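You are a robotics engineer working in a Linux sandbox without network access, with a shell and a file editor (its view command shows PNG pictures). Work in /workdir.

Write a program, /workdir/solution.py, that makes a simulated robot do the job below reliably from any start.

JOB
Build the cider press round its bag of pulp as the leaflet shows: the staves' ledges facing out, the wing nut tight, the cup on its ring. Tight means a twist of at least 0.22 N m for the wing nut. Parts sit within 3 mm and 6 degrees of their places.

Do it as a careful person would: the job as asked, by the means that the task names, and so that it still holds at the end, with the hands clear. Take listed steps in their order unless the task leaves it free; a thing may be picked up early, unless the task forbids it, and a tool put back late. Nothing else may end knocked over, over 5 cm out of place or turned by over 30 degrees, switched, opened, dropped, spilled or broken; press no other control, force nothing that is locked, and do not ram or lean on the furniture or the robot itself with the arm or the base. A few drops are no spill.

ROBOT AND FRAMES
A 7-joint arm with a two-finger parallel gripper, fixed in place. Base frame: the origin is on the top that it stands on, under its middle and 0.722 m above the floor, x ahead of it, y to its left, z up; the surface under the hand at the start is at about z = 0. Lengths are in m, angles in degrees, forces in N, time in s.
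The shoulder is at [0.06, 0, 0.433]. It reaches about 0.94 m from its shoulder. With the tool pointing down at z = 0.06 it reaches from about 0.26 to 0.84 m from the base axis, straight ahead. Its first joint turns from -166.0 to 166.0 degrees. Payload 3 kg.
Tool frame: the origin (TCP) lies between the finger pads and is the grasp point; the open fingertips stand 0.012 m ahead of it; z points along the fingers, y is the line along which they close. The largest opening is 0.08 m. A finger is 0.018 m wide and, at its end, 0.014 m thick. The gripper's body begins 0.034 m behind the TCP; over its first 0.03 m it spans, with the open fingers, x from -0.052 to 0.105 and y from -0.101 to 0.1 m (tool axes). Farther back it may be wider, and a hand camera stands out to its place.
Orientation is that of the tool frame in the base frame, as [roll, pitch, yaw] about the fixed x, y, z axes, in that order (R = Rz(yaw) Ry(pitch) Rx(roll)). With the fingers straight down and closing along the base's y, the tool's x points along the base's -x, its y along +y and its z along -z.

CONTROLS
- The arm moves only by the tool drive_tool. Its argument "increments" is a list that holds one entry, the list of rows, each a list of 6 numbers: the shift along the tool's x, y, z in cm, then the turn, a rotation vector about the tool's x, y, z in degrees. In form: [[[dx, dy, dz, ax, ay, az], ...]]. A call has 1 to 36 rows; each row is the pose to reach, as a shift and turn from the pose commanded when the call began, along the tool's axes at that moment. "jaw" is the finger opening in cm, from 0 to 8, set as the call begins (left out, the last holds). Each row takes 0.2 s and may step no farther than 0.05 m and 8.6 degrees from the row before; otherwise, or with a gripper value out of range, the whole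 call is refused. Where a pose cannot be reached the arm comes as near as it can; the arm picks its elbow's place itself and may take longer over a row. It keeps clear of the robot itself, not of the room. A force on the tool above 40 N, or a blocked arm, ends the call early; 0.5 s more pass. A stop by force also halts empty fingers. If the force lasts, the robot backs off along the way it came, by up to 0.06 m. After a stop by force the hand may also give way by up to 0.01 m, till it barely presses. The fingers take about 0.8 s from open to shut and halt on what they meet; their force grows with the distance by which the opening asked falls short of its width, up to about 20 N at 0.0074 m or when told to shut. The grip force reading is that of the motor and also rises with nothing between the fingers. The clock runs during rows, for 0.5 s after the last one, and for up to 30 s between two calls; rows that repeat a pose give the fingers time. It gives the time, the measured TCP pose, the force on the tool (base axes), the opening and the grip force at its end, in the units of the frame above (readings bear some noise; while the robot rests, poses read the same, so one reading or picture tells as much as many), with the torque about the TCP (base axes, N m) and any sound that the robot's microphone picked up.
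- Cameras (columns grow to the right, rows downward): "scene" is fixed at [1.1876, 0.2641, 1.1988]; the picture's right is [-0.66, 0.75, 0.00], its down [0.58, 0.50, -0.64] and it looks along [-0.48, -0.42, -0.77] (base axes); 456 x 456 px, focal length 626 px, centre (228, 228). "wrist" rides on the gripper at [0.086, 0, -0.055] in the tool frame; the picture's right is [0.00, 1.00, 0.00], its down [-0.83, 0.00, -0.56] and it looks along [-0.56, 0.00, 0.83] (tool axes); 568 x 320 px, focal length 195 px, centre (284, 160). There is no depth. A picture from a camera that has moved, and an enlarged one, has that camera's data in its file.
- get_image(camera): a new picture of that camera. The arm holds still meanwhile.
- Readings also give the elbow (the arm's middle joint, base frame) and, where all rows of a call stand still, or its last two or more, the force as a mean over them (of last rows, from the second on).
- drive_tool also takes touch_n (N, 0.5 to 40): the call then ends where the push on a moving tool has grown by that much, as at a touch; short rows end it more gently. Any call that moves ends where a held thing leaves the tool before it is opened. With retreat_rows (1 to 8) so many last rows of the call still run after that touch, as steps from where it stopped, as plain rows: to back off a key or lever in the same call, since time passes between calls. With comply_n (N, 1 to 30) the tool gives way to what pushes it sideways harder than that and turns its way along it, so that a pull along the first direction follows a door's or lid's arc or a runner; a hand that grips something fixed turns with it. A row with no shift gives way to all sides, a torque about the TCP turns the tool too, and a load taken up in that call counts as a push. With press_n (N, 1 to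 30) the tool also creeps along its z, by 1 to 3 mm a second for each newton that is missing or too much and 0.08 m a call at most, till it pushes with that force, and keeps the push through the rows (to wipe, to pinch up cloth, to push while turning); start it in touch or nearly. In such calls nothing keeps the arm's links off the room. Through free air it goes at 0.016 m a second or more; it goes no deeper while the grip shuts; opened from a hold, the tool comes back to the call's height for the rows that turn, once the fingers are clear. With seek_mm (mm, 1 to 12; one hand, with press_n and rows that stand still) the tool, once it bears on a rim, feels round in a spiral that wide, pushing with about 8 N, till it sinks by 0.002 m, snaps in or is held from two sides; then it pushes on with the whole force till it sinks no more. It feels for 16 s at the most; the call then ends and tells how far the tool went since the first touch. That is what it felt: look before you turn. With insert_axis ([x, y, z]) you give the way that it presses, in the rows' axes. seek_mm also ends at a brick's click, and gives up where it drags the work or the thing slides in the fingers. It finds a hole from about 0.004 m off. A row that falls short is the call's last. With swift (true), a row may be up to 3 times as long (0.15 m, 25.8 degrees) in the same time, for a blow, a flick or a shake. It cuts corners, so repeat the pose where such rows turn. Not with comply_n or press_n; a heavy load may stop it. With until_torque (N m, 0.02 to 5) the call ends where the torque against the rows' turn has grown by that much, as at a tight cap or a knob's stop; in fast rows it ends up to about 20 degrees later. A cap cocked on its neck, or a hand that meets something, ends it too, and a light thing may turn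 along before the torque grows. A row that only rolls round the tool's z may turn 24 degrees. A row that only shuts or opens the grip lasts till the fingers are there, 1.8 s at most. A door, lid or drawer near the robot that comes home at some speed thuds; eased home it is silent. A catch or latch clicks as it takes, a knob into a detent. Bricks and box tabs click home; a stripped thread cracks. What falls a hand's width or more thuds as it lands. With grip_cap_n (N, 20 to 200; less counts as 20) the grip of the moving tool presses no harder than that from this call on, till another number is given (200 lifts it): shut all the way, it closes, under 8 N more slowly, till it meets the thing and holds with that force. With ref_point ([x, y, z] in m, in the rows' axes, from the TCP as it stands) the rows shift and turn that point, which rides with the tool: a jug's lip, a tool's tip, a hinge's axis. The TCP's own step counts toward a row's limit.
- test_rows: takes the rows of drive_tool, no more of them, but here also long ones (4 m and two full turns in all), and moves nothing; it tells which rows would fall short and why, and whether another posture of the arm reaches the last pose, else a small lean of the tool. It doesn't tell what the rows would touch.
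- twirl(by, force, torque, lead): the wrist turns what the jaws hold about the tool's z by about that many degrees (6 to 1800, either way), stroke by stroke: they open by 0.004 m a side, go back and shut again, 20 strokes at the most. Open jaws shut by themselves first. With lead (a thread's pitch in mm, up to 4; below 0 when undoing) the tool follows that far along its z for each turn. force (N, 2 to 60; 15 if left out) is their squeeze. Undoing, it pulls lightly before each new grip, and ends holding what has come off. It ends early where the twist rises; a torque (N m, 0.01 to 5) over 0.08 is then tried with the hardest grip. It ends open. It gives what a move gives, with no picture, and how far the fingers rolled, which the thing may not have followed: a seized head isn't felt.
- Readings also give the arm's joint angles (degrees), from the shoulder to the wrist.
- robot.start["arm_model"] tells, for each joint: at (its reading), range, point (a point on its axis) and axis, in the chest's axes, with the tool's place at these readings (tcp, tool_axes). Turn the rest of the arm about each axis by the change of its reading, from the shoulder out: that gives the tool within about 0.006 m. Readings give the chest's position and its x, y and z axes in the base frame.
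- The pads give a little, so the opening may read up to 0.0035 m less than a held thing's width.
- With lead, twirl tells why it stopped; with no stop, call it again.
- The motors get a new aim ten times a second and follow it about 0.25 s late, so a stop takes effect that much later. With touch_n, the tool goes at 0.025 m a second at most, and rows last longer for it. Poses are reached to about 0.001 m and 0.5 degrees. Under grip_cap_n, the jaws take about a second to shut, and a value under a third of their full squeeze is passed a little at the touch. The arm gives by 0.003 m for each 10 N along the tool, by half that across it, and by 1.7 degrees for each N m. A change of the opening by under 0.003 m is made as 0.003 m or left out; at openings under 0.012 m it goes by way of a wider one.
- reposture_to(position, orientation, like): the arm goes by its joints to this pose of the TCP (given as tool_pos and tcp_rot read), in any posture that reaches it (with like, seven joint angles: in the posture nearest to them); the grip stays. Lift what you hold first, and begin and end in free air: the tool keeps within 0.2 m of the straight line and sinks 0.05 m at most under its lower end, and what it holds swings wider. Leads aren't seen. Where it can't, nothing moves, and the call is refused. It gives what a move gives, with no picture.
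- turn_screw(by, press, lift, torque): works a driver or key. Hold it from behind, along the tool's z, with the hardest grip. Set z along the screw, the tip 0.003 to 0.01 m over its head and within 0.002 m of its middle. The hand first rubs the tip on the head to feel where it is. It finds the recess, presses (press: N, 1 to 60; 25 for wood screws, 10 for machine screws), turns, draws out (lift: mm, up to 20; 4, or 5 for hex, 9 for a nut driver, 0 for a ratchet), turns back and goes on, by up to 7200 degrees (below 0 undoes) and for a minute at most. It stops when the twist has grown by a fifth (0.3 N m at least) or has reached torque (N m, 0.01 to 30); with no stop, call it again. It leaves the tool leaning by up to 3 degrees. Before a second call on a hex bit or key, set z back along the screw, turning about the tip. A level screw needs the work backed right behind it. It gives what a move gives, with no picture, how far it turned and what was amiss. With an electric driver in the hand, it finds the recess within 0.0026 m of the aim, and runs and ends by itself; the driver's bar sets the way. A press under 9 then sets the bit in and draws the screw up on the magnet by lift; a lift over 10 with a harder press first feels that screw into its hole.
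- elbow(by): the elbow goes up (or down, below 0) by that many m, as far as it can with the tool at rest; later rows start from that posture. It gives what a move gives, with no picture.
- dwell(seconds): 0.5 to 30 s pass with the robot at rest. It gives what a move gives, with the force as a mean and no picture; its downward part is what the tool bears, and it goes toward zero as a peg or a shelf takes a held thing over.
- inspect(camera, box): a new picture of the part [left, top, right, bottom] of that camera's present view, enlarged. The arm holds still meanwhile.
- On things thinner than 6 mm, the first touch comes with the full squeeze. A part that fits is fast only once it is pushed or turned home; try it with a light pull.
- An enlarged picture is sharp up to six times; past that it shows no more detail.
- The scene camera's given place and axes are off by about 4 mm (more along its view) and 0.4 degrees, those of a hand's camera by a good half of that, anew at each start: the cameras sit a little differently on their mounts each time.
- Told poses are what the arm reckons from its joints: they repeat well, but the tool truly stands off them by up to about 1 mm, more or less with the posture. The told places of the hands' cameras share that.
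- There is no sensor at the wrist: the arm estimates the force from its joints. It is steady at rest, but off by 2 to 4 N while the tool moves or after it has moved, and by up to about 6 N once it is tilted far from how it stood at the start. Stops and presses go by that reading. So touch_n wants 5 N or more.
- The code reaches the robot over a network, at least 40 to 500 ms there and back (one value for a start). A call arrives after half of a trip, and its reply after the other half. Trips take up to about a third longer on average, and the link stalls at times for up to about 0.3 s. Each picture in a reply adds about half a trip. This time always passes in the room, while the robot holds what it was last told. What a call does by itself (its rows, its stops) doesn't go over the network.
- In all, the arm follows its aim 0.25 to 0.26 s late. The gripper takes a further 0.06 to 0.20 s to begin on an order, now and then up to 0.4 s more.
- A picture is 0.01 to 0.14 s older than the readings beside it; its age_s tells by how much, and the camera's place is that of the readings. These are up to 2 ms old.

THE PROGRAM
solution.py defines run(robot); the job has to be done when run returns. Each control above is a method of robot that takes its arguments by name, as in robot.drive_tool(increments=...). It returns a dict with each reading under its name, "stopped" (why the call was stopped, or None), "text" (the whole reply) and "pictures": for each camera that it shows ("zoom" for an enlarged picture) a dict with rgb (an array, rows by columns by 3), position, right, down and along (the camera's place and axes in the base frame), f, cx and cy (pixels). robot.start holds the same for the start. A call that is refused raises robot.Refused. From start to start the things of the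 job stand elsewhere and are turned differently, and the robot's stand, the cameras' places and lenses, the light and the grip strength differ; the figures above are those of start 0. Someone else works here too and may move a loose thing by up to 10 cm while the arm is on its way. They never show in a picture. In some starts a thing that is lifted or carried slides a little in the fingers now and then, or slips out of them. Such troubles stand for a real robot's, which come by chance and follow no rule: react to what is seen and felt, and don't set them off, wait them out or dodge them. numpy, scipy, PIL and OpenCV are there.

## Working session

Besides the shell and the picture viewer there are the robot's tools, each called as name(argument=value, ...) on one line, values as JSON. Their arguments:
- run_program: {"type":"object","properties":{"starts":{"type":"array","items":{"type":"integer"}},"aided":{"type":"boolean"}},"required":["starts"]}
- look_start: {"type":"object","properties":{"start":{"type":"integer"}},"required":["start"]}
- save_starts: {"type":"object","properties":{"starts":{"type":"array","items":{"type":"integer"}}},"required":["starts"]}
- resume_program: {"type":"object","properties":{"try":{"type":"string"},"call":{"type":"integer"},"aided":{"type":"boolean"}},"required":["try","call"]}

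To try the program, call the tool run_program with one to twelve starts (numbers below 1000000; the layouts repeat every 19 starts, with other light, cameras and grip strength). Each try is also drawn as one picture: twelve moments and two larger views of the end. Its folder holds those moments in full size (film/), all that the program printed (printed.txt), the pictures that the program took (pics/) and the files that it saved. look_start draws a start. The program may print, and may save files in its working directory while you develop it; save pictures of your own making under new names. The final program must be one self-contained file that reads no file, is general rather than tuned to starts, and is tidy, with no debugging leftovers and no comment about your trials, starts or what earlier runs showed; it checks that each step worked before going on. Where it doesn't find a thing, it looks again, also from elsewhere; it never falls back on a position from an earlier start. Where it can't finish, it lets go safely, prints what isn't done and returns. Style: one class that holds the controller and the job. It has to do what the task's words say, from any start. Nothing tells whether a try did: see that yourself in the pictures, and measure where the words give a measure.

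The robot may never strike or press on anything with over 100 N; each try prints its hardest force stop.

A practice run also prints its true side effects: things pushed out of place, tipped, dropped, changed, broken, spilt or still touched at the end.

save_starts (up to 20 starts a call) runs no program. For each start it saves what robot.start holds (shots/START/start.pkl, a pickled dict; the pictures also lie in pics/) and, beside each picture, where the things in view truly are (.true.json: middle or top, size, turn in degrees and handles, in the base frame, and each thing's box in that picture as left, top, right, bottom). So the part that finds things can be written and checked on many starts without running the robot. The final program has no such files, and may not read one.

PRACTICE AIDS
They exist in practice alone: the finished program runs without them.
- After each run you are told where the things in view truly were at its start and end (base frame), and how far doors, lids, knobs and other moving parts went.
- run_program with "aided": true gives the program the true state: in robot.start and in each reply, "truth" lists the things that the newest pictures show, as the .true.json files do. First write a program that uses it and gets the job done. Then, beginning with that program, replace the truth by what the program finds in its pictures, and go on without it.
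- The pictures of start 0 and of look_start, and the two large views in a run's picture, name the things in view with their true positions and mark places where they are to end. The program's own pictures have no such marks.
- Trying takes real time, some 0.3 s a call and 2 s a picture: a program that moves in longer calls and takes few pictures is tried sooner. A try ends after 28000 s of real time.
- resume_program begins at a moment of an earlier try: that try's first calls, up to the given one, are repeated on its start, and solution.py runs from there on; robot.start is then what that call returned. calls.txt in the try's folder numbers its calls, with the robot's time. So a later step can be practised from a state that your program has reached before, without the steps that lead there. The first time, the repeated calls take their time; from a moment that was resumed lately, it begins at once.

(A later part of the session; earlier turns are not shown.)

```bash
cd /workdir; grep -v "view \|swing off\|likeness\|^ \[" runs/049_start136/log.txt | cut -c1-200 | head -40
```

```text
== 571 RAKE [839.6 489.5   6.5][-58.9 -90.    0. ] to [754.6 574.3   6.5][-58.9 -90.    0. ] hoop ['[417.6 442.3 130. ][  0.   0. 120.]', '[417.6 442.3   0. ][  0.   0. 120.]'] grip [ 0.  66.9 17. ][1
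  confirm hoop [811.  227.1   9. ][  0.    0.  116.7] moved [0.0016, 1.19] support 0.77 120.1
  confirm hoop [811.1 226.9   9. ][  0.    0.  117.7] moved [0.0002, 1.06] support 0.8 224.97
  feel None short [ 0.24  0.46 -0.2 ] force [0.1 2.5 0.3]
  gripped 0.0038 0.005 45.0 [-0.3  2.7  0.4]
  held hoop change [ 0.36 -0.75  0.19 -9.19  3.17  6.67] support [0.82, 0.85] 102.26 0.0038
  drop stage caution 1.0 room 0.02 [ 54.  46.  -1. 126.  -0.   7. -66.]
  held hoop change [-0.17 -0.03  0.04 -1.68 -0.36  4.48] support [0.84, 0.85] 102.23 0.0038
  feel None short [0.33 0.67 0.07] force [ 2.5  1.4 -2.3]
  feel stopped in row 7: TOUCH short [0.23 0.77 4.27] force [ 0.6  1.1 -0.2]
  confirm hoop [417.7 441.7   0. ][  0.    0.  119.6] moved [0.0013, 0.36] support 0.87 169.36
== 632 RAKE [839.6 489.5   6.5][-58.9 -90.    0. ] to [754.6 574.3   6.5][-58.9 -90.    0. ] hoop ['[798.3 548.6  85.5][ -14.8   -2.5 -144.3]', '[812.5 534.5  55.5][ -14.8   -2.5 -144.3]', '[812.5 534
  confirm hoop [417.1 443.6   0. ][  0.    0.  119.5] moved [0.002, 0.12] support 0.8 113.16
  confirm hoop [417.5 443.8   0. ][  0.    0.  119.6] moved [0.0004, 0.16] support 0.81 225.18
  feel None short [0.78 0.12 0.5 ] force [ 0.4  1.9 -0.8]
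  gripped 0.0137 0.014 45.0 [-0.3  1.2 -0.6]
  held hoop change [ -0.04  -0.29   2.08  -1.49 -37.14  -1.66] support [0.74, 0.8] 98.0 0.0137
  held hoop change [-0.02  0.01  0.05 -0.28 -0.45 -0.6 ] support [0.84, 0.84] 98.0 0.0137
  feel None short [0.37 1.4  0.41] force [ 0.8  0.7 -1.5]
  feel None short [0.67 0.83 0.71] force [ 1.4  0.8 -3.3]
  drop stage caution 1.0 room 0.02 [ 81.  55. -18. 107. -28.  27. -54.]
  held hoop change [ 0.37  0.07  0.43  1.98 74.75  2.82] support [0.39, 0.8] 104.0 0.0137
Setback: the hoop slid in the fingers.
stave [] [[0.34, False], [0.21, False], [0.19, False], [0.19, False], [0.34, False], [0.21, False], [0.23, False], [0.25, False], [0.08, False], [0.17, False], [0.21, False], [0.27, False], [0.23, Fal
  search stave 3 [['[824.1 555.9  23.8][  97.1   14.7 -135.6]', 0.42], ['[711.5 625.5  12.6][87.3 -9.9 43.4]', 0.39], ['[732.3 653.8  16.9][-84.1 -13.9  47.8]', 0.38]]
stave [] [[0.15, False], [0.09, False], [0.1, False], [0.24, False], [0.12, False], [0.16, False], [0.09, False], [0.1, False], [0.12, False], [0.09, False], [0.13, False], [0.15, False], [0.11, False
  close look stave 2 [['[711.5 625.5  12.6][87.3 -9.9 43.4]', 0.39], ['[732.3 653.8  16.9][-84.1 -13.9  47.8]', 0.38]]
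stave [] [[0.1, False], [0.1, False], [0.12, False], [0.12, False], [0.13, False], [0.16, False], [0.14, False], [0.07, False], [0.06, False], [0.11, False], [0.12, False], [0.13, False], [0.12, False
  close look stave 3 [['[732.3 653.8  16.9][-84.1 -13.9  47.8]', 0.38]]
stave [] [[0.17, False], [0.13, False], [0.17, False], [0.15, False], [0.1, False], [0.17, False], [0.09, False], [0.1, False], [0.2, False], [0.13, False], [0.17, False], [0.11, False], [0.11, False]
  close look stave 2 []
stave [0.58] [[0.37, False], [0.47, False], [0.43, False], [0.35, False], [0.49, False], [0.41, False], [0.32, False], [0.34, False], [0.49, False], [0.27, False], [0.35, False], [0.36, False]]
  search stave 2 [['[951.9 756.6  21. ][-84.6 -47.   44.6]', 0.79], ['[989.7 599.1   0. ][  0.    0.  -91.3]', 0.58], ['[585.6 469.   22.6][  90.7   -1.  -145.7]', 0.49]]
  drop stage caution 1.0 room 0.02 [ 74.  63. -14.  85. -16.  53. -42.]
  held hoop change [ 0.84  0.13 -0.63 -0.75 59.21  1.88] support [0.5, 0.81] 110.0 0.0137
  feel None short [-0.08 -0.15 -0.02] force [ 1.3  0.6 -3. ]
  feel stopped in row 6: TOUCH short [0.32 0.15 5.28] force [ 1.8  2.8 -0.7]
  confirm hoop [445.2 442.6   0. ][  0.    0.  119.8] moved [0.0021, 0.41] support 0.79 129.11
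Stopped: there is no way to bring a stave to its place.
Not done: stave not in its place, hoop not in its place, half plate not in its place, half plate not in its place, block not in its place, block not in its place, disc not in its place, wing nut not i
```

View /workdir/runs/049_start136/film.png

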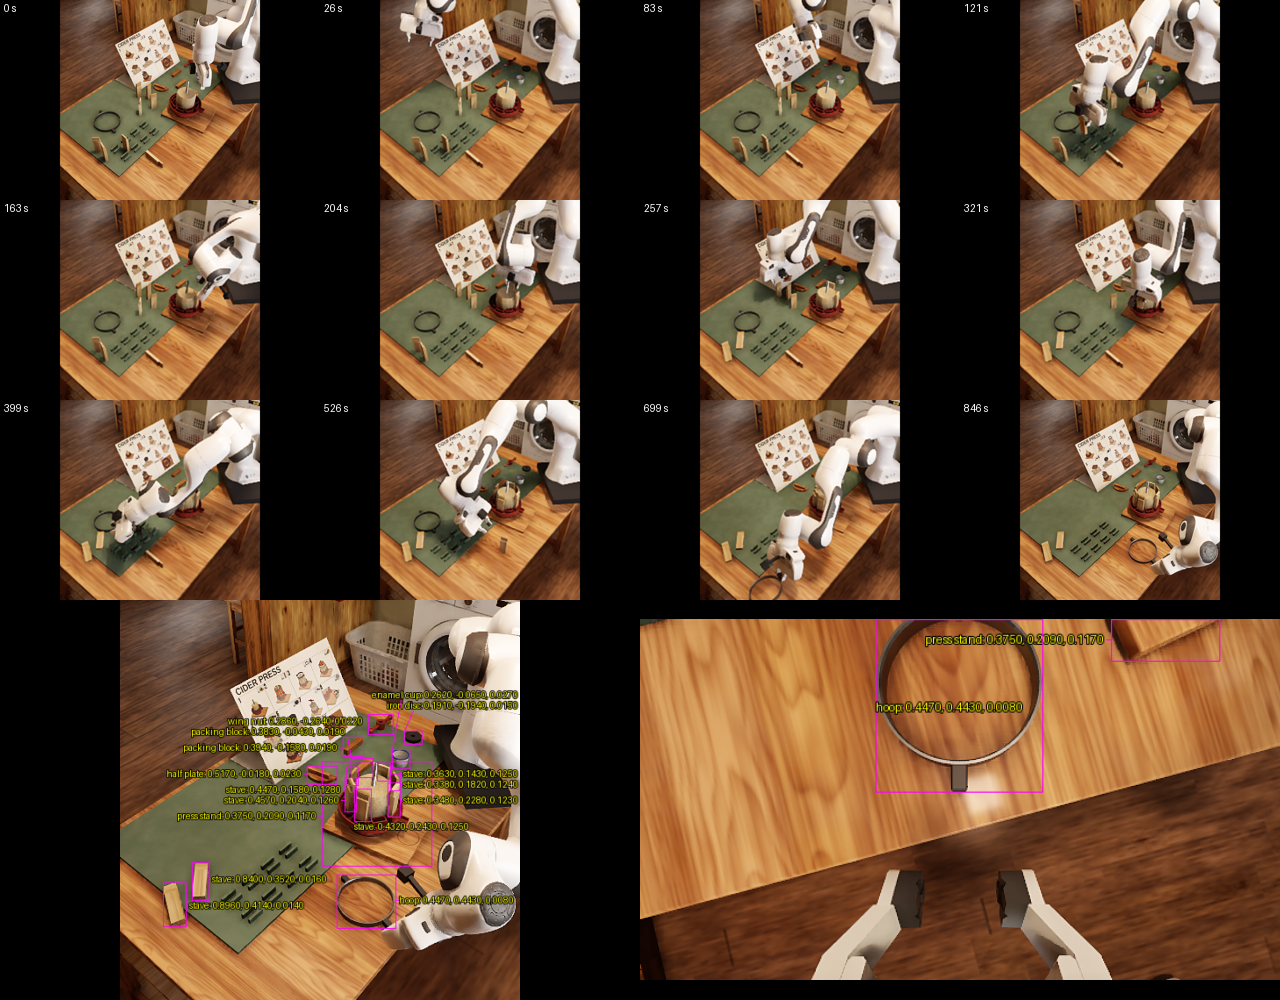

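```bash
cd /workdir; export OMP_NUM_THREADS=1 OPENBLAS_NUM_THREADS=1; python3 - <<'E'
import sys; sys.path.insert(0,'/workdir/dev')
from ed import *
sub('p5_find','''        depth, behind = sinking(thing, mat), carry(inverse(mat.pose), middle_of(thing))[1] < 0.01 - MAT_SIZE[1] / 2
        return not behind and depth < slack and (depth > -slack or clearance(thing.shape, thing.pose, clutter) < slack)''','''        depth, middle = sinking(thing, mat), middle_of(thing)
        at_hand = carry(inverse(mat.pose), middle)[1] > 0.01 - MAT_SIZE[1] / 2 and outreach(middle) < 1.02
        return at_hand and depth < slack and (depth > -slack or clearance(thing.shape, thing.pose, clutter) < slack)''')
E
python3 dev/build.py; grep -c "resume" solution.py
```

```text
2387 lines
0
```

run_program(starts=[145,146,147,148,149,150,151,152,153,154,155,156])

```text
start 145: the program ran to its end; ended at 1612 s after 968 calls; force stops 0; side effects: none; picture: runs/050_start145/film.png
truly, at the start (base frame, m): press stand middle [0.307, 0.265, 0.12], turned -90.0 degrees; stave middle [0.171, 0.611, 0.062], turned 22.0 degrees; stave middle [0.144, 0.462, 0.062], turned 139.0 degrees; stave middle [0.343, 0.432, 0.062], turned 146.0 degrees; stave middle [0.129, 0.26, 0.053], turned -105.0 degrees; stave middle [0.345, 0.495, 0.062], turned -145.0 degrees; stave middle [0.394, 0.438, 0.062], turned -70.0 degrees; stave middle [0.182, 0.377, 0.062], turned -100.0 degrees; stave middle [0.157, 0.298, 0.062], turned -179.0 degrees; hoop middle [0.38, 0.637, 0.017], turned 102.0 degrees; half plate middle [0.218, 0.073, 0.023], turned -90.0 degrees; half plate middle [0.27, -0.19, 0.023], turned -27.0 degrees; packing block middle [0.331, 0.082, 0.019], turned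 -108.0 degrees; packing block middle [0.169, 0.181, 0.019], turned -128.0 degrees; iron disc middle [0.402, 0.023, 0.015], turned 106.0 degrees; enamel cup middle [0.248, -0.079, 0.027], turned -99.0 degrees
truly, at the end (base frame, m): press stand middle [0.307, 0.265, 0.12], turned -90.0 degrees; stave middle [0.307, 0.232, 0.128], turned 0.0 degrees; stave middle [0.35, 0.25, 0.128], turned 45.0 degrees; stave middle [0.247, 0.292, 0.128], turned -90.0 degrees; stave middle [0.265, 0.25, 0.128], turned -45.0 degrees; stave middle [0.368, 0.293, 0.128], turned 90.0 degrees; stave middle [0.308, 0.353, 0.128], turned -180.0 degrees; stave middle [0.35, 0.336, 0.128], turned 135.0 degrees; stave middle [0.265, 0.336, 0.128], turned -135.0 degrees; hoop middle [0.308, 0.292, 0.166], turned -89.0 degrees; half plate middle [0.308, 0.323, 0.169], turned 90.0 degrees; half plate middle [0.308, 0.263, 0.169], turned -89.0 degrees; packing block middle [0.326, 0.292, 0.193], turned 91.0 degrees; packing block middle [0.289, 0.292, 0.193], turned 91.0 degrees; iron disc middle [0.308, 0.293, 0.209], turned -130.0 degrees; enamel cup middle [0.307, 0.175, 0.045], turned -81.0 degrees
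Setback: the hand did not get where it was to go: stopped in row 2: the arm was blocked (arm near the robot's body); the commanded pose is now the measured one.
Setback: the hand did not get where it was to go: None.
The press is built and its wing nut is tight.

start 146: the program ran to its end; ended at 78 s after 67 calls; force stops 0; side effects: none; picture: runs/050_start146/film.png
truly, at the start (base frame, m): press stand middle [0.324, 0.295, 0.12], turned -1.0 degrees; stave middle [0.184, 0.434, 0.062], turned 101.0 degrees; stave middle [0.151, 0.703, 0.062], turned 179.0 degrees; stave middle [0.22, 0.632, 0.062], turned 64.0 degrees; stave middle [0.357, 0.533, 0.062], turned -84.0 degrees; stave middle [0.141, 0.651, 0.062], turned -10.0 degrees; stave middle [0.377, 0.593, 0.062], turned -111.0 degrees; stave middle [0.437, 0.429, 0.062], turned 111.0 degrees; stave middle [0.151, 0.799, 0.062], turned 37.0 degrees; hoop middle [0.362, 0.745, 0.017], turned 75.0 degrees; half plate middle [0.216, 0.144, 0.023], turned -90.0 degrees; half plate middle [0.302, -0.116, 0.023], turned 0.0 degrees; packing block middle [0.398, -0.073, 0.019], turned 149.0 degrees; packing block middle [0.161, 0.279, 0.019], turned -87.0 degrees; iron disc middle [0.197, -0.027, 0.015], turned -90.0 degrees; enamel cup middle [0.286, 0.005, 0.027], turned 47.0 degrees
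truly, at the end (base frame, m): press stand middle [0.324, 0.295, 0.12], turned -1.0 degrees; stave middle [0.184, 0.434, 0.062], turned 101.0 degrees; stave middle [0.151, 0.703, 0.062], turned 179.0 degrees; stave middle [0.22, 0.632, 0.062], turned 64.0 degrees; stave middle [0.357, 0.533, 0.062], turned -84.0 degrees; stave middle [0.141, 0.651, 0.062], turned -10.0 degrees; stave middle [0.377, 0.593, 0.062], turned -111.0 degrees; stave middle [0.437, 0.429, 0.062], turned 111.0 degrees; stave middle [0.151, 0.799, 0.062], turned 37.0 degrees; hoop middle [0.362, 0.745, 0.017], turned 75.0 degrees; half plate middle [0.216, 0.144, 0.023], turned -90.0 degrees; half plate middle [0.302, -0.116, 0.023], turned 0.0 degrees; packing block middle [0.398, -0.073, 0.019], turned 149.0 degrees; packing block middle [0.161, 0.279, 0.019], turned -87.0 degrees; iron disc middle [0.197, -0.027, 0.015], turned -90.0 degrees; enamel cup middle [0.286, 0.005, 0.027], turned 47.0 degrees
Stopped: the stand was not found.
Not done: stave not in its place, stave not in its place, stave not in its place, stave not in its place, stave not in its place, stave not in its place, stave not in its place, stave not in its place, hoop not in its place, half plate not in its place, half plate not in its place, block not in its place, block not in its place, disc not in its place, wing nut not in its place, cup not in its place, wing nut not tight.

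start 147: the program ran to its end; ended at 1611 s after 975 calls; force stops 0; side effects: none; picture: runs/050_start147/film.png
truly, at the start (base frame, m): press stand middle [0.517, 0.089, 0.12], turned -134.0 degrees; stave middle [0.619, 0.295, 0.062], turned 150.0 degrees; stave middle [0.502, 0.256, 0.062], turned -168.0 degrees; stave middle [0.435, 0.331, 0.016], turned -85.0 degrees; stave middle [0.731, 0.102, 0.062], turned -117.0 degrees; stave middle [0.618, 0.222, 0.062], turned 116.0 degrees; stave middle [0.791, 0.428, 0.062], turned 69.0 degrees; stave middle [0.662, 0.025, 0.062], turned -51.0 degrees; stave middle [0.378, 0.271, 0.007], turned 36.0 degrees; hoop middle [0.828, 0.286, 0.017], turned 54.0 degrees; half plate middle [0.322, 0.117, 0.023], turned -111.0 degrees; half plate middle [0.333, -0.022, 0.023], turned -58.0 degrees; packing block middle [0.373, -0.061, 0.019], turned -134.0 degrees; packing block middle [0.411, -0.098, 0.019], turned -134.0 degrees; iron disc middle [0.342, -0.173, 0.015], turned -15.0 degrees; enamel cup middle [0.479, -0.109, 0.027], turned -111.0 degrees
truly, at the end (base frame, m): press stand middle [0.517, 0.089, 0.12], turned -134.0 degrees; stave middle [0.537, 0.048, 0.128], turned 1.0 degrees; stave middle [0.578, 0.151, 0.128], turned 136.0 degrees; stave middle [0.536, 0.169, 0.128], turned -179.0 degrees; stave middle [0.494, 0.066, 0.128], turned -44.0 degrees; stave middle [0.579, 0.066, 0.128], turned 45.0 degrees; stave middle [0.493, 0.151, 0.128], turned -134.0 degrees; stave middle [0.596, 0.109, 0.128], turned 91.0 degrees; stave middle [0.476, 0.107, 0.128], turned -89.0 degrees; hoop middle [0.537, 0.109, 0.166], turned -135.0 degrees; half plate middle [0.515, 0.088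, 0.169], turned -135.0 degrees; half plate middle [0.557, 0.129, 0.169], turned 46.0 degrees; packing block middle [0.523, 0.121, 0.193], turned 46.0 degrees; packing block middle [0.549, 0.096, 0.193], turned 46.0 degrees; iron disc middle [0.536, 0.108, 0.209], turned -155.0 degrees; enamel cup middle [0.455, 0.025, 0.045], turned -6.0 degrees
Setback: the stave slipped out of the fingers.
Setback: the stave slipped out of the fingers.
Setback: the half plate slid in the fingers.
The press is built and its wing nut is tight.

start 148: the program ran to its end; ended at 1736 s after 972 calls; force stops 0; side effects: none; picture: runs/050_start148/film.png
truly, at the start (base frame, m): press stand middle [0.307, 0.346, 0.12], turned -90.0 degrees; stave middle [0.077, 0.735, 0.007], turned -104.0 degrees; stave middle [0.25, 0.807, 0.062], turned 68.0 degrees; stave middle [0.149, 0.773, 0.062], turned 136.0 degrees; stave middle [0.302, 0.543, 0.062], turned -130.0 degrees; stave middle [0.385, 0.731, 0.062], turned -172.0 degrees; stave middle [0.43, 0.474, 0.062], turned 12.0 degrees; stave middle [0.194, 0.772, 0.062], turned 58.0 degrees; stave middle [0.445, 0.399, 0.062], turned 140.0 degrees; hoop middle [0.443, 0.593, 0.017], turned 11.0 degrees; half plate middle [0.217, 0.154, 0.023], turned -90.0 degrees; half plate middle [0.272, -0.085, 0.023], turned -80.0 degrees; packing block middle [0.356, 0.154, 0.019], turned -19.0 degrees; packing block middle [0.436, 0.196, 0.019], turned -84.0 degrees; iron disc middle [0.168, 0.247, 0.015], turned -70.0 degrees; enamel cup middle [0.28, 0.003, 0.027], turned -90.0 degrees
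truly, at the end (base frame, m): press stand middle [0.307, 0.345, 0.12], turned -91.0 degrees; stave middle [0.266, 0.416, 0.128], turned -136.0 degrees; stave middle [0.35, 0.329, 0.128], turned 44.0 degrees; stave middle [0.368, 0.371, 0.128], turned 89.0 degrees; stave middle [0.247, 0.373, 0.128], turned -91.0 degrees; stave middle [0.351, 0.414, 0.128], turned 134.0 degrees; stave middle [0.309, 0.433, 0.128], turned 179.0 degrees; stave middle [0.307, 0.312, 0.128], turned -1.0 degrees; stave middle [0.264, 0.331, 0.128], turned -46.0 degrees; hoop middle [0.307, 0.372, 0.166], turned -91.0 degrees; half plate middle [0.307, 0.343, 0.169], turned -91.0 degrees; half plate middle [0.307, 0.402, 0.169], turned 89.0 degrees; packing block middle [0.326, 0.373, 0.193], turned 89.0 degrees; packing block middle [0.289, 0.373, 0.193], turned -91.0 degrees; iron disc middle [0.307, 0.372, 0.209], turned -173.0 degrees; enamel cup middle [0.305, 0.257, 0.045], turned -112.0 degrees
The press is built and its wing nut is tight.

start 149: the program ran to its end; ended at 1396 s after 957 calls; force stops 0; side effects: none; picture: runs/050_start149/film.png
truly, at the start (base frame, m): press stand middle [0.296, 0.34, 0.12], turned -91.0 degrees; stave middle [0.142, 0.632, 0.062], turned 146.0 degrees; stave middle [0.185, 0.809, 0.062], turned 52.0 degrees; stave middle [0.273, 0.493, 0.062], turned -116.0 degrees; stave middle [0.431, 0.426, 0.062], turned -36.0 degrees; stave middle [0.223, 0.576, 0.062], turned -58.0 degrees; stave middle [0.34, 0.77, 0.062], turned 22.0 degrees; stave middle [0.141, 0.543, 0.062], turned 32.0 degrees; stave middle [0.266, 0.778, 0.062], turned 115.0 degrees; hoop middle [0.425, 0.619, 0.017], turned -50.0 degrees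; half plate middle [0.142, 0.334, 0.023], turned 7.0 degrees; half plate middle [0.226, 0.108, 0.023], turned 172.0 degrees; packing block middle [0.294, 0.132, 0.019], turned -91.0 degrees; packing block middle [0.391, 0.16, 0.019], turned 36.0 degrees; iron disc middle [0.179, -0.02, 0.015], turned -91.0 degrees; enamel cup middle [0.264, -0.119, 0.027], turned -17.0 degrees
truly, at the end (base frame, m): press stand middle [0.297, 0.34, 0.12], turned -92.0 degrees; stave middle [0.299, 0.427, 0.128], turned 178.0 degrees; stave middle [0.358, 0.365, 0.128], turned 88.0 degrees; stave middle [0.339, 0.323, 0.128], turned 43.0 degrees; stave middle [0.253, 0.326, 0.128], turned -47.0 degrees; stave middle [0.237, 0.369, 0.128], turned -92.0 degrees; stave middle [0.295, 0.307, 0.128], turned -2.0 degrees; stave middle [0.342, 0.408, 0.128], turned 133.0 degrees; stave middle [0.256, 0.411, 0.128], turned -137.0 degrees; hoop middle [0.298, 0.366, 0.166], turned 89.0 degrees; half plate middle [0.296, 0.338, 0.169], turned -93.0 degrees; half plate middle [0.298, 0.396, 0.169], turned 88.0 degrees; packing block middle [0.28, 0.367, 0.193], turned 88.0 degrees; packing block middle [0.316, 0.367, 0.193], turned -91.0 degrees; iron disc middle [0.298, 0.367, 0.209], turned -50.0 degrees; enamel cup middle [0.294, 0.249, 0.045], turned -32.0 degrees
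Setback: the half plate slid in the fingers.
The press is built and its wing nut is tight.

start 150: the program ran to its end; ended at 2031 s after 1100 calls; force stops 0; side effects: none; picture: runs/050_start150/film.png
truly, at the start (base frame, m): press stand middle [0.299, 0.347, 0.12], turned -90.0 degrees; stave middle [0.181, 0.775, 0.062], turned -155.0 degrees; stave middle [0.161, 0.699, 0.062], turned 162.0 degrees; stave middle [0.29, 0.772, 0.062], turned 180.0 degrees; stave middle [0.337, 0.516, 0.062], turned 5.0 degrees; stave middle [0.234, 0.501, 0.062], turned -33.0 degrees; stave middle [0.282, 0.808, 0.062], turned -99.0 degrees; stave middle [0.067, 0.77, 0.007], turned -99.0 degrees; stave middle [0.171, 0.368, 0.062], turned -118.0 degrees; hoop middle [0.422, 0.695, 0.017], turned -108.0 degrees; half plate middle [0.209, 0.156, 0.023], turned -90.0 degrees; half plate middle [0.122, 0.27, 0.021], turned 128.0 degrees; packing block middle [0.301, 0.14, 0.019], turned -90.0 degrees; packing block middle [0.281, -0.017, 0.019], turned -166.0 degrees; iron disc middle [0.256, -0.104, 0.015], turned 113.0 degrees; enamel cup middle [0.406, -0.031, 0.027], turned 100.0 degrees
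truly, at the end (base frame, m): press stand middle [0.299, 0.347, 0.12], turned -90.0 degrees; stave middle [0.299, 0.314, 0.128], turned 0.0 degrees; stave middle [0.256, 0.332, 0.128], turned -45.0 degrees; stave middle [0.342, 0.417, 0.128], turned 135.0 degrees; stave middle [0.36, 0.375, 0.128], turned 90.0 degrees; stave middle [0.299, 0.435, 0.128], turned 180.0 degrees; stave middle [0.342, 0.332, 0.128], turned 45.0 degrees; stave middle [0.257, 0.418, 0.128], turned -135.0 degrees; stave middle [0.239, 0.375, 0.128], turned -90.0 degrees; hoop middle [0.299, 0.374, 0.166], turned 90.0 degrees; half plate middle [0.299, 0.345, 0.169], turned -90.0 degrees; half plate middle [0.298, 0.403, 0.169], turned 90.0 degrees; packing block middle [0.317, 0.375, 0.193], turned 90.0 degrees; packing block middle [0.28, 0.375, 0.193], turned -90.0 degrees; iron disc middle [0.299, 0.374, 0.209], turned 170.0 degrees; enamel cup middle [0.299, 0.257, 0.045], turned -140.0 degrees
Setback: the stave slipped out of the fingers.
Setback: the stave slid in the fingers.
Setback: the stave slipped out of the fingers.
Setback: the stave slipped out of the fingers.
Setback: no free way for the arm.
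Setback: no free way for the arm.
Setback: the disc slipped out of the fingers.
Setback: the disc slipped out of the fingers.
The press is built and its wing nut is tight.

start 151: the program ran to its end; ended at 2401 s after 1338 calls; force stops 0; side effects: none; picture: runs/050_start151/film.png
truly, at the start (base frame, m): press stand middle [0.453, 0.034, 0.12], turned -135.0 degrees; stave middle [0.63, 0.318, 0.062], turned -120.0 degrees; stave middle [0.368, 0.16, 0.062], turned 69.0 degrees; stave middle [0.437, 0.206, 0.062], turned -146.0 degrees; stave middle [0.252, 0.165, 0.016], turned -29.0 degrees; stave middle [0.54, 0.34, 0.062], turned -94.0 degrees; stave middle [0.699, 0.428, 0.062], turned 46.0 degrees; stave middle [0.428, 0.323, 0.016], turned -158.0 degrees; stave middle [0.66, 0.366, 0.062], turned -113.0 degrees; hoop middle [0.797, 0.293, 0.017], turned 20.0 degrees; half plate middle [0.194, -0.094, 0.023], turned -135.0 degrees; packing block middle [0.281, -0.056, 0.019], turned -80.0 degrees; packing block middle [0.251, 0.051, 0.019], turned 50.0 degrees; iron disc middle [0.38, -0.172, 0.015], turned 23.0 degrees; enamel cup middle [0.19, -0.187, 0.027], turned -135.0 degrees; wing nut middle [0.286, -0.263, 0.022], turned 23.0 degrees
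truly, at the end (base frame, m): press stand middle [0.452, 0.034, 0.12], turned -136.0 degrees; stave middle [0.515, 0.096, 0.128], turned 134.0 degrees; stave middle [0.532, 0.053, 0.128], turned 89.0 degrees; stave middle [0.471, -0.007, 0.128], turned -1.0 degrees; stave middle [0.473, 0.114, 0.128], turned 179.0 degrees; stave middle [0.43, 0.097, 0.128], turned -136.0 degrees; stave middle [0.429, 0.012, 0.128], turned -46.0 degrees; stave middle [0.412, 0.054, 0.128], turned -92.0 degrees; stave middle [0.514, 0.01, 0.128], turned 45.0 degrees; hoop middle [0.471, 0.053, 0.166], turned -136.0 degrees; half plate middle [0.451, 0.033, 0.169], turned -136.0 degrees; half plate middle [0.493, 0.074, 0.169], turned 44.0 degrees; packing block middle [0.485, 0.041, 0.193], turned 44.0 degrees; packing block middle [0.46, 0.066, 0.193], turned 44.0 degrees; iron disc middle [0.473, 0.054, 0.209], turned 96.0 degrees; enamel cup middle [0.389, -0.028, 0.045], turned -160.0 degrees
Setback: the stave slid in the fingers.
Setback: the stave slid in the fingers.
Setback: a part was not where it had been.
Setback: a part was not where it had been.
The press is built and its wing nut is tight.

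start 152: the program ran to its end; ended at 1905 s after 1072 calls; force stops 0; side effects: none; picture: runs/050_start152/film.png
truly, at the start (base frame, m): press stand middle [0.391, -0.297, 0.12], turned 179.0 degrees; stave middle [0.863, -0.202, 0.062], turned -141.0 degrees; stave middle [0.489, -0.188, 0.062], turned 172.0 degrees; stave middle [0.526, -0.436, 0.062], turned 2.0 degrees; stave middle [0.622, -0.452, 0.062], turned -120.0 degrees; stave middle [0.596, -0.068, 0.007], turned 180.0 degrees; stave middle [0.751, -0.128, 0.053], turned -167.0 degrees; stave middle [0.709, -0.386, 0.062], turned 76.0 degrees; stave middle [0.537, -0.07, 0.007], turned -28.0 degrees; hoop middle [0.816, -0.361, 0.017], turned 86.0 degrees; half plate middle [0.2, -0.204, 0.023], turned 179.0 degrees; half plate middle [0.118, -0.203, 0.023], turned 179.0 degrees; packing block middle [-0.005, -0.281, 0.019], turned -7.0 degrees; packing block middle [0.142, -0.363, 0.019], turned 113.0 degrees; iron disc middle [0.03, -0.181, 0.015], turned 179.0 degrees; enamel cup middle [0.327, -0.141, 0.027], turned -73.0 degrees
truly, at the end (base frame, m): press stand middle [0.39, -0.297, 0.12], turned 179.0 degrees; stave middle [0.357, -0.296, 0.128], turned -91.0 degrees; stave middle [0.46, -0.34, 0.128], turned 44.0 degrees; stave middle [0.374, -0.339, 0.128], turned -45.0 degrees; stave middle [0.478, -0.298, 0.128], turned 89.0 degrees; stave middle [0.461, -0.255, 0.128], turned 134.0 degrees; stave middle [0.419, -0.237, 0.128], turned 179.0 degrees; stave middle [0.416, -0.357, 0.128], turned -1.0 degrees; stave middle [0.376, -0.254, 0.128], turned -136.0 degrees; hoop middle [0.416, -0.297, 0.166], turned -1.0 degrees; half plate middle [0.389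, -0.296, 0.169], turned 179.0 degrees; half plate middle [0.447, -0.297, 0.169], turned -1.0 degrees; packing block middle [0.418, -0.279, 0.193], turned -1.0 degrees; packing block middle [0.417, -0.315, 0.193], turned 179.0 degrees; iron disc middle [0.417, -0.296, 0.209], turned -73.0 degrees; enamel cup middle [0.301, -0.295, 0.045], turned 62.0 degrees
Setback: the stave slid in the fingers.
Setback: the stave slid in the fingers.
Setback: the stave slid in the fingers.
Setback: a part was not where it had been.
The press is built and its wing nut is tight.

start 153: the program ran to its end; ended at 1771 s after 1147 calls; force stops 0; side effects: none; picture: runs/050_start153/film.png
truly, at the start (base frame, m): press stand middle [0.292, 0.252, 0.12], turned -91.0 degrees; stave middle [0.151, 0.363, 0.062], turned -87.0 degrees; stave middle [0.275, 0.6, 0.062], turned -80.0 degrees; stave middle [0.409, 0.333, 0.062], turned -107.0 degrees; stave middle [0.134, 0.279, 0.062], turned 82.0 degrees; stave middle [0.154, 0.672, 0.062], turned -146.0 degrees; stave middle [0.282, 0.681, 0.062], turned -180.0 degrees; stave middle [0.06, 0.488, 0.007], turned 106.0 degrees; stave middle [0.217, 0.669, 0.062], turned -57.0 degrees; hoop middle [0.419, 0.589, 0.017], turned 19.0 degrees; half plate middle [0.198, 0.062, 0.023], turned -91.0 degrees; half plate middle [0.197, -0.02, 0.023], turned -91.0 degrees; packing block middle [0.277, -0.011, 0.019], turned -90.0 degrees; packing block middle [0.323, 0.096, 0.019], turned 6.0 degrees; iron disc middle [0.048, 0.274, 0.006], turned -62.0 degrees; enamel cup middle [0.264, -0.153, 0.027], turned -35.0 degrees
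truly, at the end (base frame, m): press stand middle [0.291, 0.252, 0.12], turned -91.0 degrees; stave middle [0.333, 0.237, 0.128], turned 44.0 degrees; stave middle [0.232, 0.281, 0.128], turned -91.0 degrees; stave middle [0.334, 0.321, 0.128], turned 134.0 degrees; stave middle [0.249, 0.239, 0.128], turned -46.0 degrees; stave middle [0.293, 0.338, 0.128], turned 179.0 degrees; stave middle [0.29, 0.22, 0.128], turned -1.0 degrees; stave middle [0.25, 0.322, 0.128], turned -136.0 degrees; stave middle [0.35, 0.278, 0.128], turned 89.0 degrees; hoop middle [0.293, 0.276, 0.164], turned -91.0 degrees; half plate middle [0.289, 0.251, 0.169], turned -95.0 degrees; half plate middle [0.291, 0.308, 0.169], turned 90.0 degrees; packing block middle [0.311, 0.279, 0.193], turned 89.0 degrees; packing block middle [0.274, 0.28, 0.193], turned 91.0 degrees; iron disc middle [0.291, 0.279, 0.209], turned -54.0 degrees; enamel cup middle [0.29, 0.163, 0.045], turned -39.0 degrees
Setback: the half plate slid in the fingers.
Setback: the half plate slid in the fingers.
Setback: the hand has too little room at a block.
Setback: a part was not where it had been.
Not done: stave not in its place.

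start 154: the program ran to its end; ended at 1492 s after 896 calls; force stops 0; side effects: none; picture: runs/050_start154/film.png
truly, at the start (base frame, m): press stand middle [0.152, 0.377, 0.118], turned 159.0 degrees; stave middle [0.137, 0.699, 0.062], turned -136.0 degrees; stave middle [0.331, 0.771, 0.062], turned 49.0 degrees; stave middle [0.268, 0.782, 0.062], turned 2.0 degrees; stave middle [0.201, 0.775, 0.062], turned 0.0 degrees; stave middle [0.201, 0.648, 0.062], turned -74.0 degrees; stave middle [0.39, 0.529, 0.062], turned -136.0 degrees; stave middle [0.391, 0.426, 0.062], turned 139.0 degrees; stave middle [0.375, 0.473, 0.062], turned 90.0 degrees; hoop middle [0.348, 0.647, 0.017], turned -90.0 degrees; half plate middle [0.188, 0.206, 0.023], turned -102.0 degrees; half plate middle [0.195, 0.082, 0.023], turned -90.0 degrees; packing block middle [0.355, 0.353, 0.019], turned 77.0 degrees; packing block middle [0.392, 0.156, 0.019], turned 70.0 degrees; iron disc middle [0.294, -0.092, 0.015], turned 28.0 degrees; enamel cup middle [0.307, 0.184, 0.027], turned -108.0 degrees
truly, at the end (base frame, m): press stand middle [0.152, 0.378, 0.118], turned 159.0 degrees; stave middle [0.198, 0.424, 0.127], turned 159.0 degrees; stave middle [0.12, 0.389, 0.125], turned -110.0 degrees; stave middle [0.156, 0.311, 0.126], turned -20.0 degrees; stave middle [0.233, 0.347, 0.128], turned 69.0 degrees; stave middle [0.122, 0.343, 0.125], turned -66.0 degrees; stave middle [0.202, 0.313, 0.127], turned 25.0 degrees; stave middle [0.152, 0.423, 0.125], turned -156.0 degrees; stave middle [0.231, 0.393, 0.128], turned 114.0 degrees; hoop middle [0.174, 0.369, 0.165], turned -20.0 degrees; half plate middle [0.148, 0.379, 0.167],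 turned 160.0 degrees; half plate middle [0.203, 0.358, 0.168], turned -20.0 degrees; packing block middle [0.169, 0.351, 0.191], turned 160.0 degrees; packing block middle [0.181, 0.385, 0.192], turned 160.0 degrees; iron disc middle [0.175, 0.368, 0.207], turned 159.0 degrees; enamel cup middle [0.07, 0.408, 0.041], turned -22.0 degrees
Setback: a part was not where it had been.
The press is built and its wing nut is tight.

start 155: the program ran to its end; ended at 1578 s after 942 calls; force stops 0; side effects: none; picture: runs/050_start155/film.png
truly, at the start (base frame, m): press stand middle [0.376, 0.208, 0.117], turned 145.0 degrees; stave middle [0.712, 0.418, 0.062], turned -50.0 degrees; stave middle [0.637, 0.179, 0.062], turned 83.0 degrees; stave middle [0.585, 0.059, 0.062], turned 49.0 degrees; stave middle [0.64, 0.039, 0.062], turned 38.0 degrees; stave middle [0.841, 0.412, 0.062], turned -3.0 degrees; stave middle [0.807, 0.457, 0.062], turned -65.0 degrees; stave middle [0.585, 0.486, 0.016], turned -147.0 degrees; stave middle [0.563, 0.14, 0.062], turned 16.0 degrees; hoop middle [0.812, 0.228, 0.017], turned -62.0 degrees; half plate middle [0.329, 0.033, 0.023], turned -135.0 degrees; half plate middle [0.517, -0.018, 0.023], turned 55.0 degrees; packing block middle [0.383, -0.043, 0.019], turned -135.0 degrees; packing block middle [0.394, -0.158, 0.019], turned 47.0 degrees; iron disc middle [0.191, -0.194, 0.015], turned 61.0 degrees; enamel cup middle [0.262, -0.065, 0.027], turned 177.0 degrees
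truly, at the end (base frame, m): press stand middle [0.375, 0.209, 0.117], turned 143.0 degrees; stave middle [0.348, 0.228, 0.123], turned -127.0 degrees; stave middle [0.36, 0.144, 0.125], turned -37.0 degrees; stave middle [0.337, 0.184, 0.124], turned -82.0 degrees; stave middle [0.433, 0.241, 0.125], turned 142.0 degrees; stave middle [0.456, 0.201, 0.126], turned 98.0 degrees; stave middle [0.444, 0.156, 0.127], turned 53.0 degrees; stave middle [0.388, 0.252, 0.123], turned -172.0 degrees; stave middle [0.405, 0.133, 0.127], turned 8.0 degrees; hoop middle [0.394, 0.195, 0.163], turned 143.0 degrees; half plate middle [0.418, 0.176, 0.168], turned -37.0 degrees; half plate middle [0.372, 0.211, 0.165], turned 143.0 degrees; packing block middle [0.384, 0.179, 0.19], turned -37.0 degrees; packing block middle [0.406, 0.209, 0.19], turned 143.0 degrees; iron disc middle [0.394, 0.195, 0.206], turned 19.0 degrees; enamel cup middle [0.306, 0.261, 0.038], turned -98.0 degrees
Setback: a part was not where it had been.
The press is built and its wing nut is tight.

start 156: the program ran to its end; ended at 1540 s after 972 calls; force stops 0; side effects: none; picture: runs/050_start156/film.png
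truly, at the start (base frame, m): press stand middle [0.472, 0.158, 0.12], turned 104.0 degrees; stave middle [0.732, 0.325, 0.062], turned -96.0 degrees; stave middle [0.73, 0.502, 0.062], turned -27.0 degrees; stave middle [0.642, 0.244, 0.062], turned -120.0 degrees; stave middle [0.664, 0.07, 0.062], turned 81.0 degrees; stave middle [0.572, 0.484, 0.007], turned 19.0 degrees; stave middle [0.769, 0.376, 0.062], turned 121.0 degrees; stave middle [0.691, 0.491, 0.062], turned -21.0 degrees; stave middle [0.677, 0.336, 0.062], turned -130.0 degrees; hoop middle [0.815, 0.196, 0.017], turned 172.0 degrees; half plate middle [0.324, 0.028, 0.023], turned -134.0 degrees; half plate middle [0.267, -0.03, 0.023], turned -134.0 degrees; packing block middle [0.376, -0.236, 0.019], turned 42.0 degrees; packing block middle [0.47, -0.108, 0.019], turned -128.0 degrees; iron disc middle [0.171, -0.192, 0.015], turned 50.0 degrees; enamel cup middle [0.264, -0.123, 0.027], turned -134.0 degrees
truly, at the end (base frame, m): press stand middle [0.472, 0.157, 0.12], turned 104.0 degrees; stave middle [0.494, 0.072, 0.128], turned 15.0 degrees; stave middle [0.465, 0.189, 0.128], turned -166.0 degrees; stave middle [0.427, 0.161, 0.128], turned -120.0 degrees; stave middle [0.448, 0.079, 0.128], turned -31.0 degrees; stave middle [0.51, 0.183, 0.128], turned 149.0 degrees; stave middle [0.531, 0.1, 0.128], turned 60.0 degrees; stave middle [0.421, 0.116, 0.128], turned -76.0 degrees; stave middle [0.538, 0.146, 0.128], turned 104.0 degrees; hoop middle [0.479, 0.13, 0.166], turned 104.0 degrees; half plate middle [0.472, 0.158, 0.169], turned 105.0 degrees; half plate middle [0.487, 0.101, 0.169], turned -76.0 degrees; packing block middle [0.498, 0.135, 0.193], turned 104.0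 degrees; packing block middle [0.463, 0.126, 0.193], turned 104.0 degrees; iron disc middle [0.479, 0.13, 0.209], turned -113.0 degrees; enamel cup middle [0.45, 0.244, 0.045], turned -6.0 degrees
Setback: the stave slid in the fingers.
Setback: the stave slid in the fingers.
Setback: the block slid in the fingers.
The press is built and its wing nut is tight.
```

```bash
cd /workdir; export OMP_NUM_THREADS=1 OPENBLAS_NUM_THREADS=1; cut -c1-260 runs/050_start146/log.txt | head -24; python3 tools/chk2.py <<'E'
145 307 265 120 -90; 307 232 128 350 250 128 247 292 128 265 250 128 368 293 128 308 353 128 350 336 128 265 336 128; 308 292 166 308 323 169 308 263 169 326 292 193 289 292 193 308 293 209 307 175 45
147 517 89 120 -134; 537 48 128 578 151 128 536 169 128 494 66 128 579 66 128 493 151 128 596 109 128 476 107 128; 537 109 166 515 88 169 557 129 169 523 121 193 549 96 193 536 108 209 455 25 45
148 307 345 120 -91; 266 416 128 350 329 128 368 371 128 247 373 128 351 414 128 309 433 128 307 312 128 264 331 128; 307 372 166 307 343 169 307 402 169 326 373 193 289 373 193 307 372 209 305 257 45
149 297 340 120 -92; 299 427 128 358 365 128 339 323 128 253 326 128 237 369 128 295 307 128 342 408 128 256 411 128; 298 366 166 296 338 169 298 396 169 280 367 193 316 367 193 298 367 209 294 249 45
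150 299 347 120 -90; 299 314 128 256 332 128 342 417 128 360 375 128 299 435 128 342 332 128 257 418 128 239 375 128; 299 374 166 299 345 169 298 403 169 317 375 193 280 375 193 299 374 209 299 257 45
151 452 34 120 -136; 515 96 128 532 53 128 471 -7 128 473 114 128 430 97 128 429 12 128 412 54 128 514 10 128; 471 53 166 451 33 169 493 74 169 485 41 193 460 66 193 473 54 209 389 -28 45
152 390 -297 120 179; 357 -296 128 460 -340 128 374 -339 128 478 -298 128 461 -255 128 419 -237 128 416 -357 128 376 -254 128; 416 -297 166 389 -296 169 447 -297 169 418 -279 193 417 -315 193 417 -296 209 301 -295 45
153 291 252 120 -91; 333 237 128 232 281 128 334 321 128 249 239 128 293 338 128 290 220 128 250 322 128 350 278 128; 293 276 164 289 251 169 291 308 169 311 279 193 274 280 193 291 279 209 290 163 45
154 152 378 118 159; 198 424 127 120 389 125 156 311 126 233 347 128 122 343 125 202 313 127 152 423 125 231 393 128; 174 369 165 148 379 167 203 358 168 169 351 191 181 385 192 175 368 207 70 408 41
155 375 209 117 143; 348 228 123 360 144 125 337 184 124 433 241 125 456 201 126 444 156 127 388 252 123 405 133 127; 394 195 163 418 176 168 372 211 165 384 179 190 406 209 190 394 195 206 306 261 38
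156 472 157 120 104; 494 72 128 465 189 128 427 161 128 448 79 128 510 183 128 531 100 128 421 116 128 538 146 128; 479 130 166 472 158 169 487 101 169 498 135 193 463 126 193 479 130 209 450 244 45
E
```

```text
   swing off 4.75 [ 83. -11.  -8. 143.  24.  44.  95.] [ 88. -12. -13. 143.  22.  43.  96.] None
mat [ 1.7  -0.18  0.  ] 127.5 [0.0, 0.0] [0. 0. 0. 0. 0. 0.]
stand [] [[0.0, False], [0.0, False], [0.13, False], [0.0, False], [0.0, False], [0.0, False], [0.0, False], [0.0, False], [0.0, False], [0.0, False], [0.0, False], [0.0, False], [0.0, False]]
hoop [] [[0.0, False], [0.0, False], [0.0, False], [0.0, False], [0.0, False], [0.1, False], [0.0, False], [0.14, False], [0.14, False], [0.17, False], [0.39, False], [0.15, False], [0.2, False]]
half plate [0.51] [[0.18, False], [0.22, True], [0.31, True], [0.25, True], [0.21, True], [0.24, True], [0.0, False], [0.34, True], [0.05, False], [0.0, True], [0.0, True], [0.14, False], [0.0, False], [0.0, False]]
wing nut [] [[0.0, False], [0.0, False], [0.14, False], [0.07, False], [0.14, False], [0.0, False], [0.32, False]]
cup [] [[0.27, False], [0.0, False], [0.11, False], [0.0, False], [0.1, False], [0.0, False]]
disc [] [[0.11, False], [0.12, False], [0.1, False], [0.0, False], [0.08, False], [0.08, False], [0.0, False], [0.0, False]]
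block [] [[0.35, False], [0.09, False], [0.18, False], [0.0, False]]
stave [] [[0.0, False], [0.17, False], [0.31, False], [0.01, False], [0.0, False], [0.1, False], [0.12, False], [0.0, False], [0.21, False], [0.0, False], [0.0, False], [0.11, False], [0.14, False], [0.13, False], [0.0, False], [0.0, False], [0.0, False], [0.1
stand [] []
hoop [] [[0.0, False], [0.0, False], [0.0, False], [0.0, False], [0.0, False], [0.08, False], [0.08, False], [0.09, False]]
half plate [] [[0.0, False]]
wing nut [] []
cup [] [[0.0, False], [0.0, False]]
disc [] [[0.07, False]]
block [] [[0.0, False]]
stave [] [[0.0, False], [0.0, False], [0.0, False]]
   swing off 3.74 [ 74.  13.  -3. 109.  15.  72.  42.] [ 70.  13.   1. 109.  15.  71.  42.] None
stand [] [[0.12, False], [0.0, False], [0.12, False], [0.0, False], [0.0, False], [0.0, False]]
hoop [] [[0.13, False], [0.1, False], [0.1, False], [0.29, False], [0.29, False], [0.09, False], [0.08, False], [0.08, False]]
half plate [] [[0.0, False], [0.09, False], [0.0, False], [0.0, False], [0.16, False], [0.0, False], [0.0, False], [0.1, False]]
wing nut [] [[0.2, False], [0.17, False], [0.11, False]]
cup [] [[0.0, False], [0.0, False], [0.11, False], [0.0, False], [0.07, False]]
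145 tilt 0.0 | stave 0.6 hoop 0.9 plates 1.2 0.7 blocks 0.9 0.8 disc 0.7 cup 0.8 | z [157, 160, 160, 184, 184, 200, 36]
147 tilt 0.0 | stave 1.0 hoop 1.0 plates 0.8 0.5 blocks 0.3 0.2 disc 0.5 cup 0.8 | z [157, 160, 160, 184, 184, 200, 36]
148 tilt 0.0 | stave 0.7 hoop 0.8 plates 0.2 1.3 blocks 1.0 0.7 disc 0.8 cup 1.7 | z [157, 160, 160, 184, 184, 200, 36]
149 tilt 0.0 | stave 0.8 hoop 1.2 plates 0.5 0.7 blocks 0.9 0.7 disc 0.5 cup 1.3 | z [157, 160, 160, 184, 184, 200, 36]
150 tilt 0.0 | stave 0.5 hoop 0.7 plates 0.4 1.6 blocks 0.4 1.2 disc 0.7 cup 0.7 | z [157, 160, 160, 184, 184, 200, 36]
151 tilt 0.0 | stave 1.0 hoop 1.1 plates 0.1 0.1 blocks 0.6 0.8 disc 1.2 cup 0.9 | z [157, 160, 160, 184, 184, 200, 36]
152 tilt 0.0 | stave 0.8 hoop 1.6 plates 0.9 0.7 blocks 0.2 0.3 disc 1.3 cup 0.4 | z [157, 160, 160, 184, 184, 200, 36]
153 tilt 0.0 | stave 2.2 hoop 3.8 plates 2.0 1.3 blocks 1.6 0.6 disc 0.7 cup 1.1 | z [155, 160, 160, 184, 184, 200, 36]
154 tilt 1.6 | stave 1.2 hoop 2.1 plates 0.7 0.3 blocks 0.3 0.4 disc 0.4 cup 0.7 | z [158, 160, 160, 184, 185, 200, 37]
155 tilt 2.0 | stave 0.8 hoop 2.2 plates 0.9 0.1 blocks 0.7 0.6 disc 0.7 cup 1.2 | z [157, 161, 160, 184, 184, 200, 36]
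156 tilt 0.0 | stave 0.7 hoop 0.7 plates 1.0 1.4 blocks 1.4 1.3 disc 0.7 cup 0.3 | z [157, 160, 160, 184, 184, 200, 36]
```

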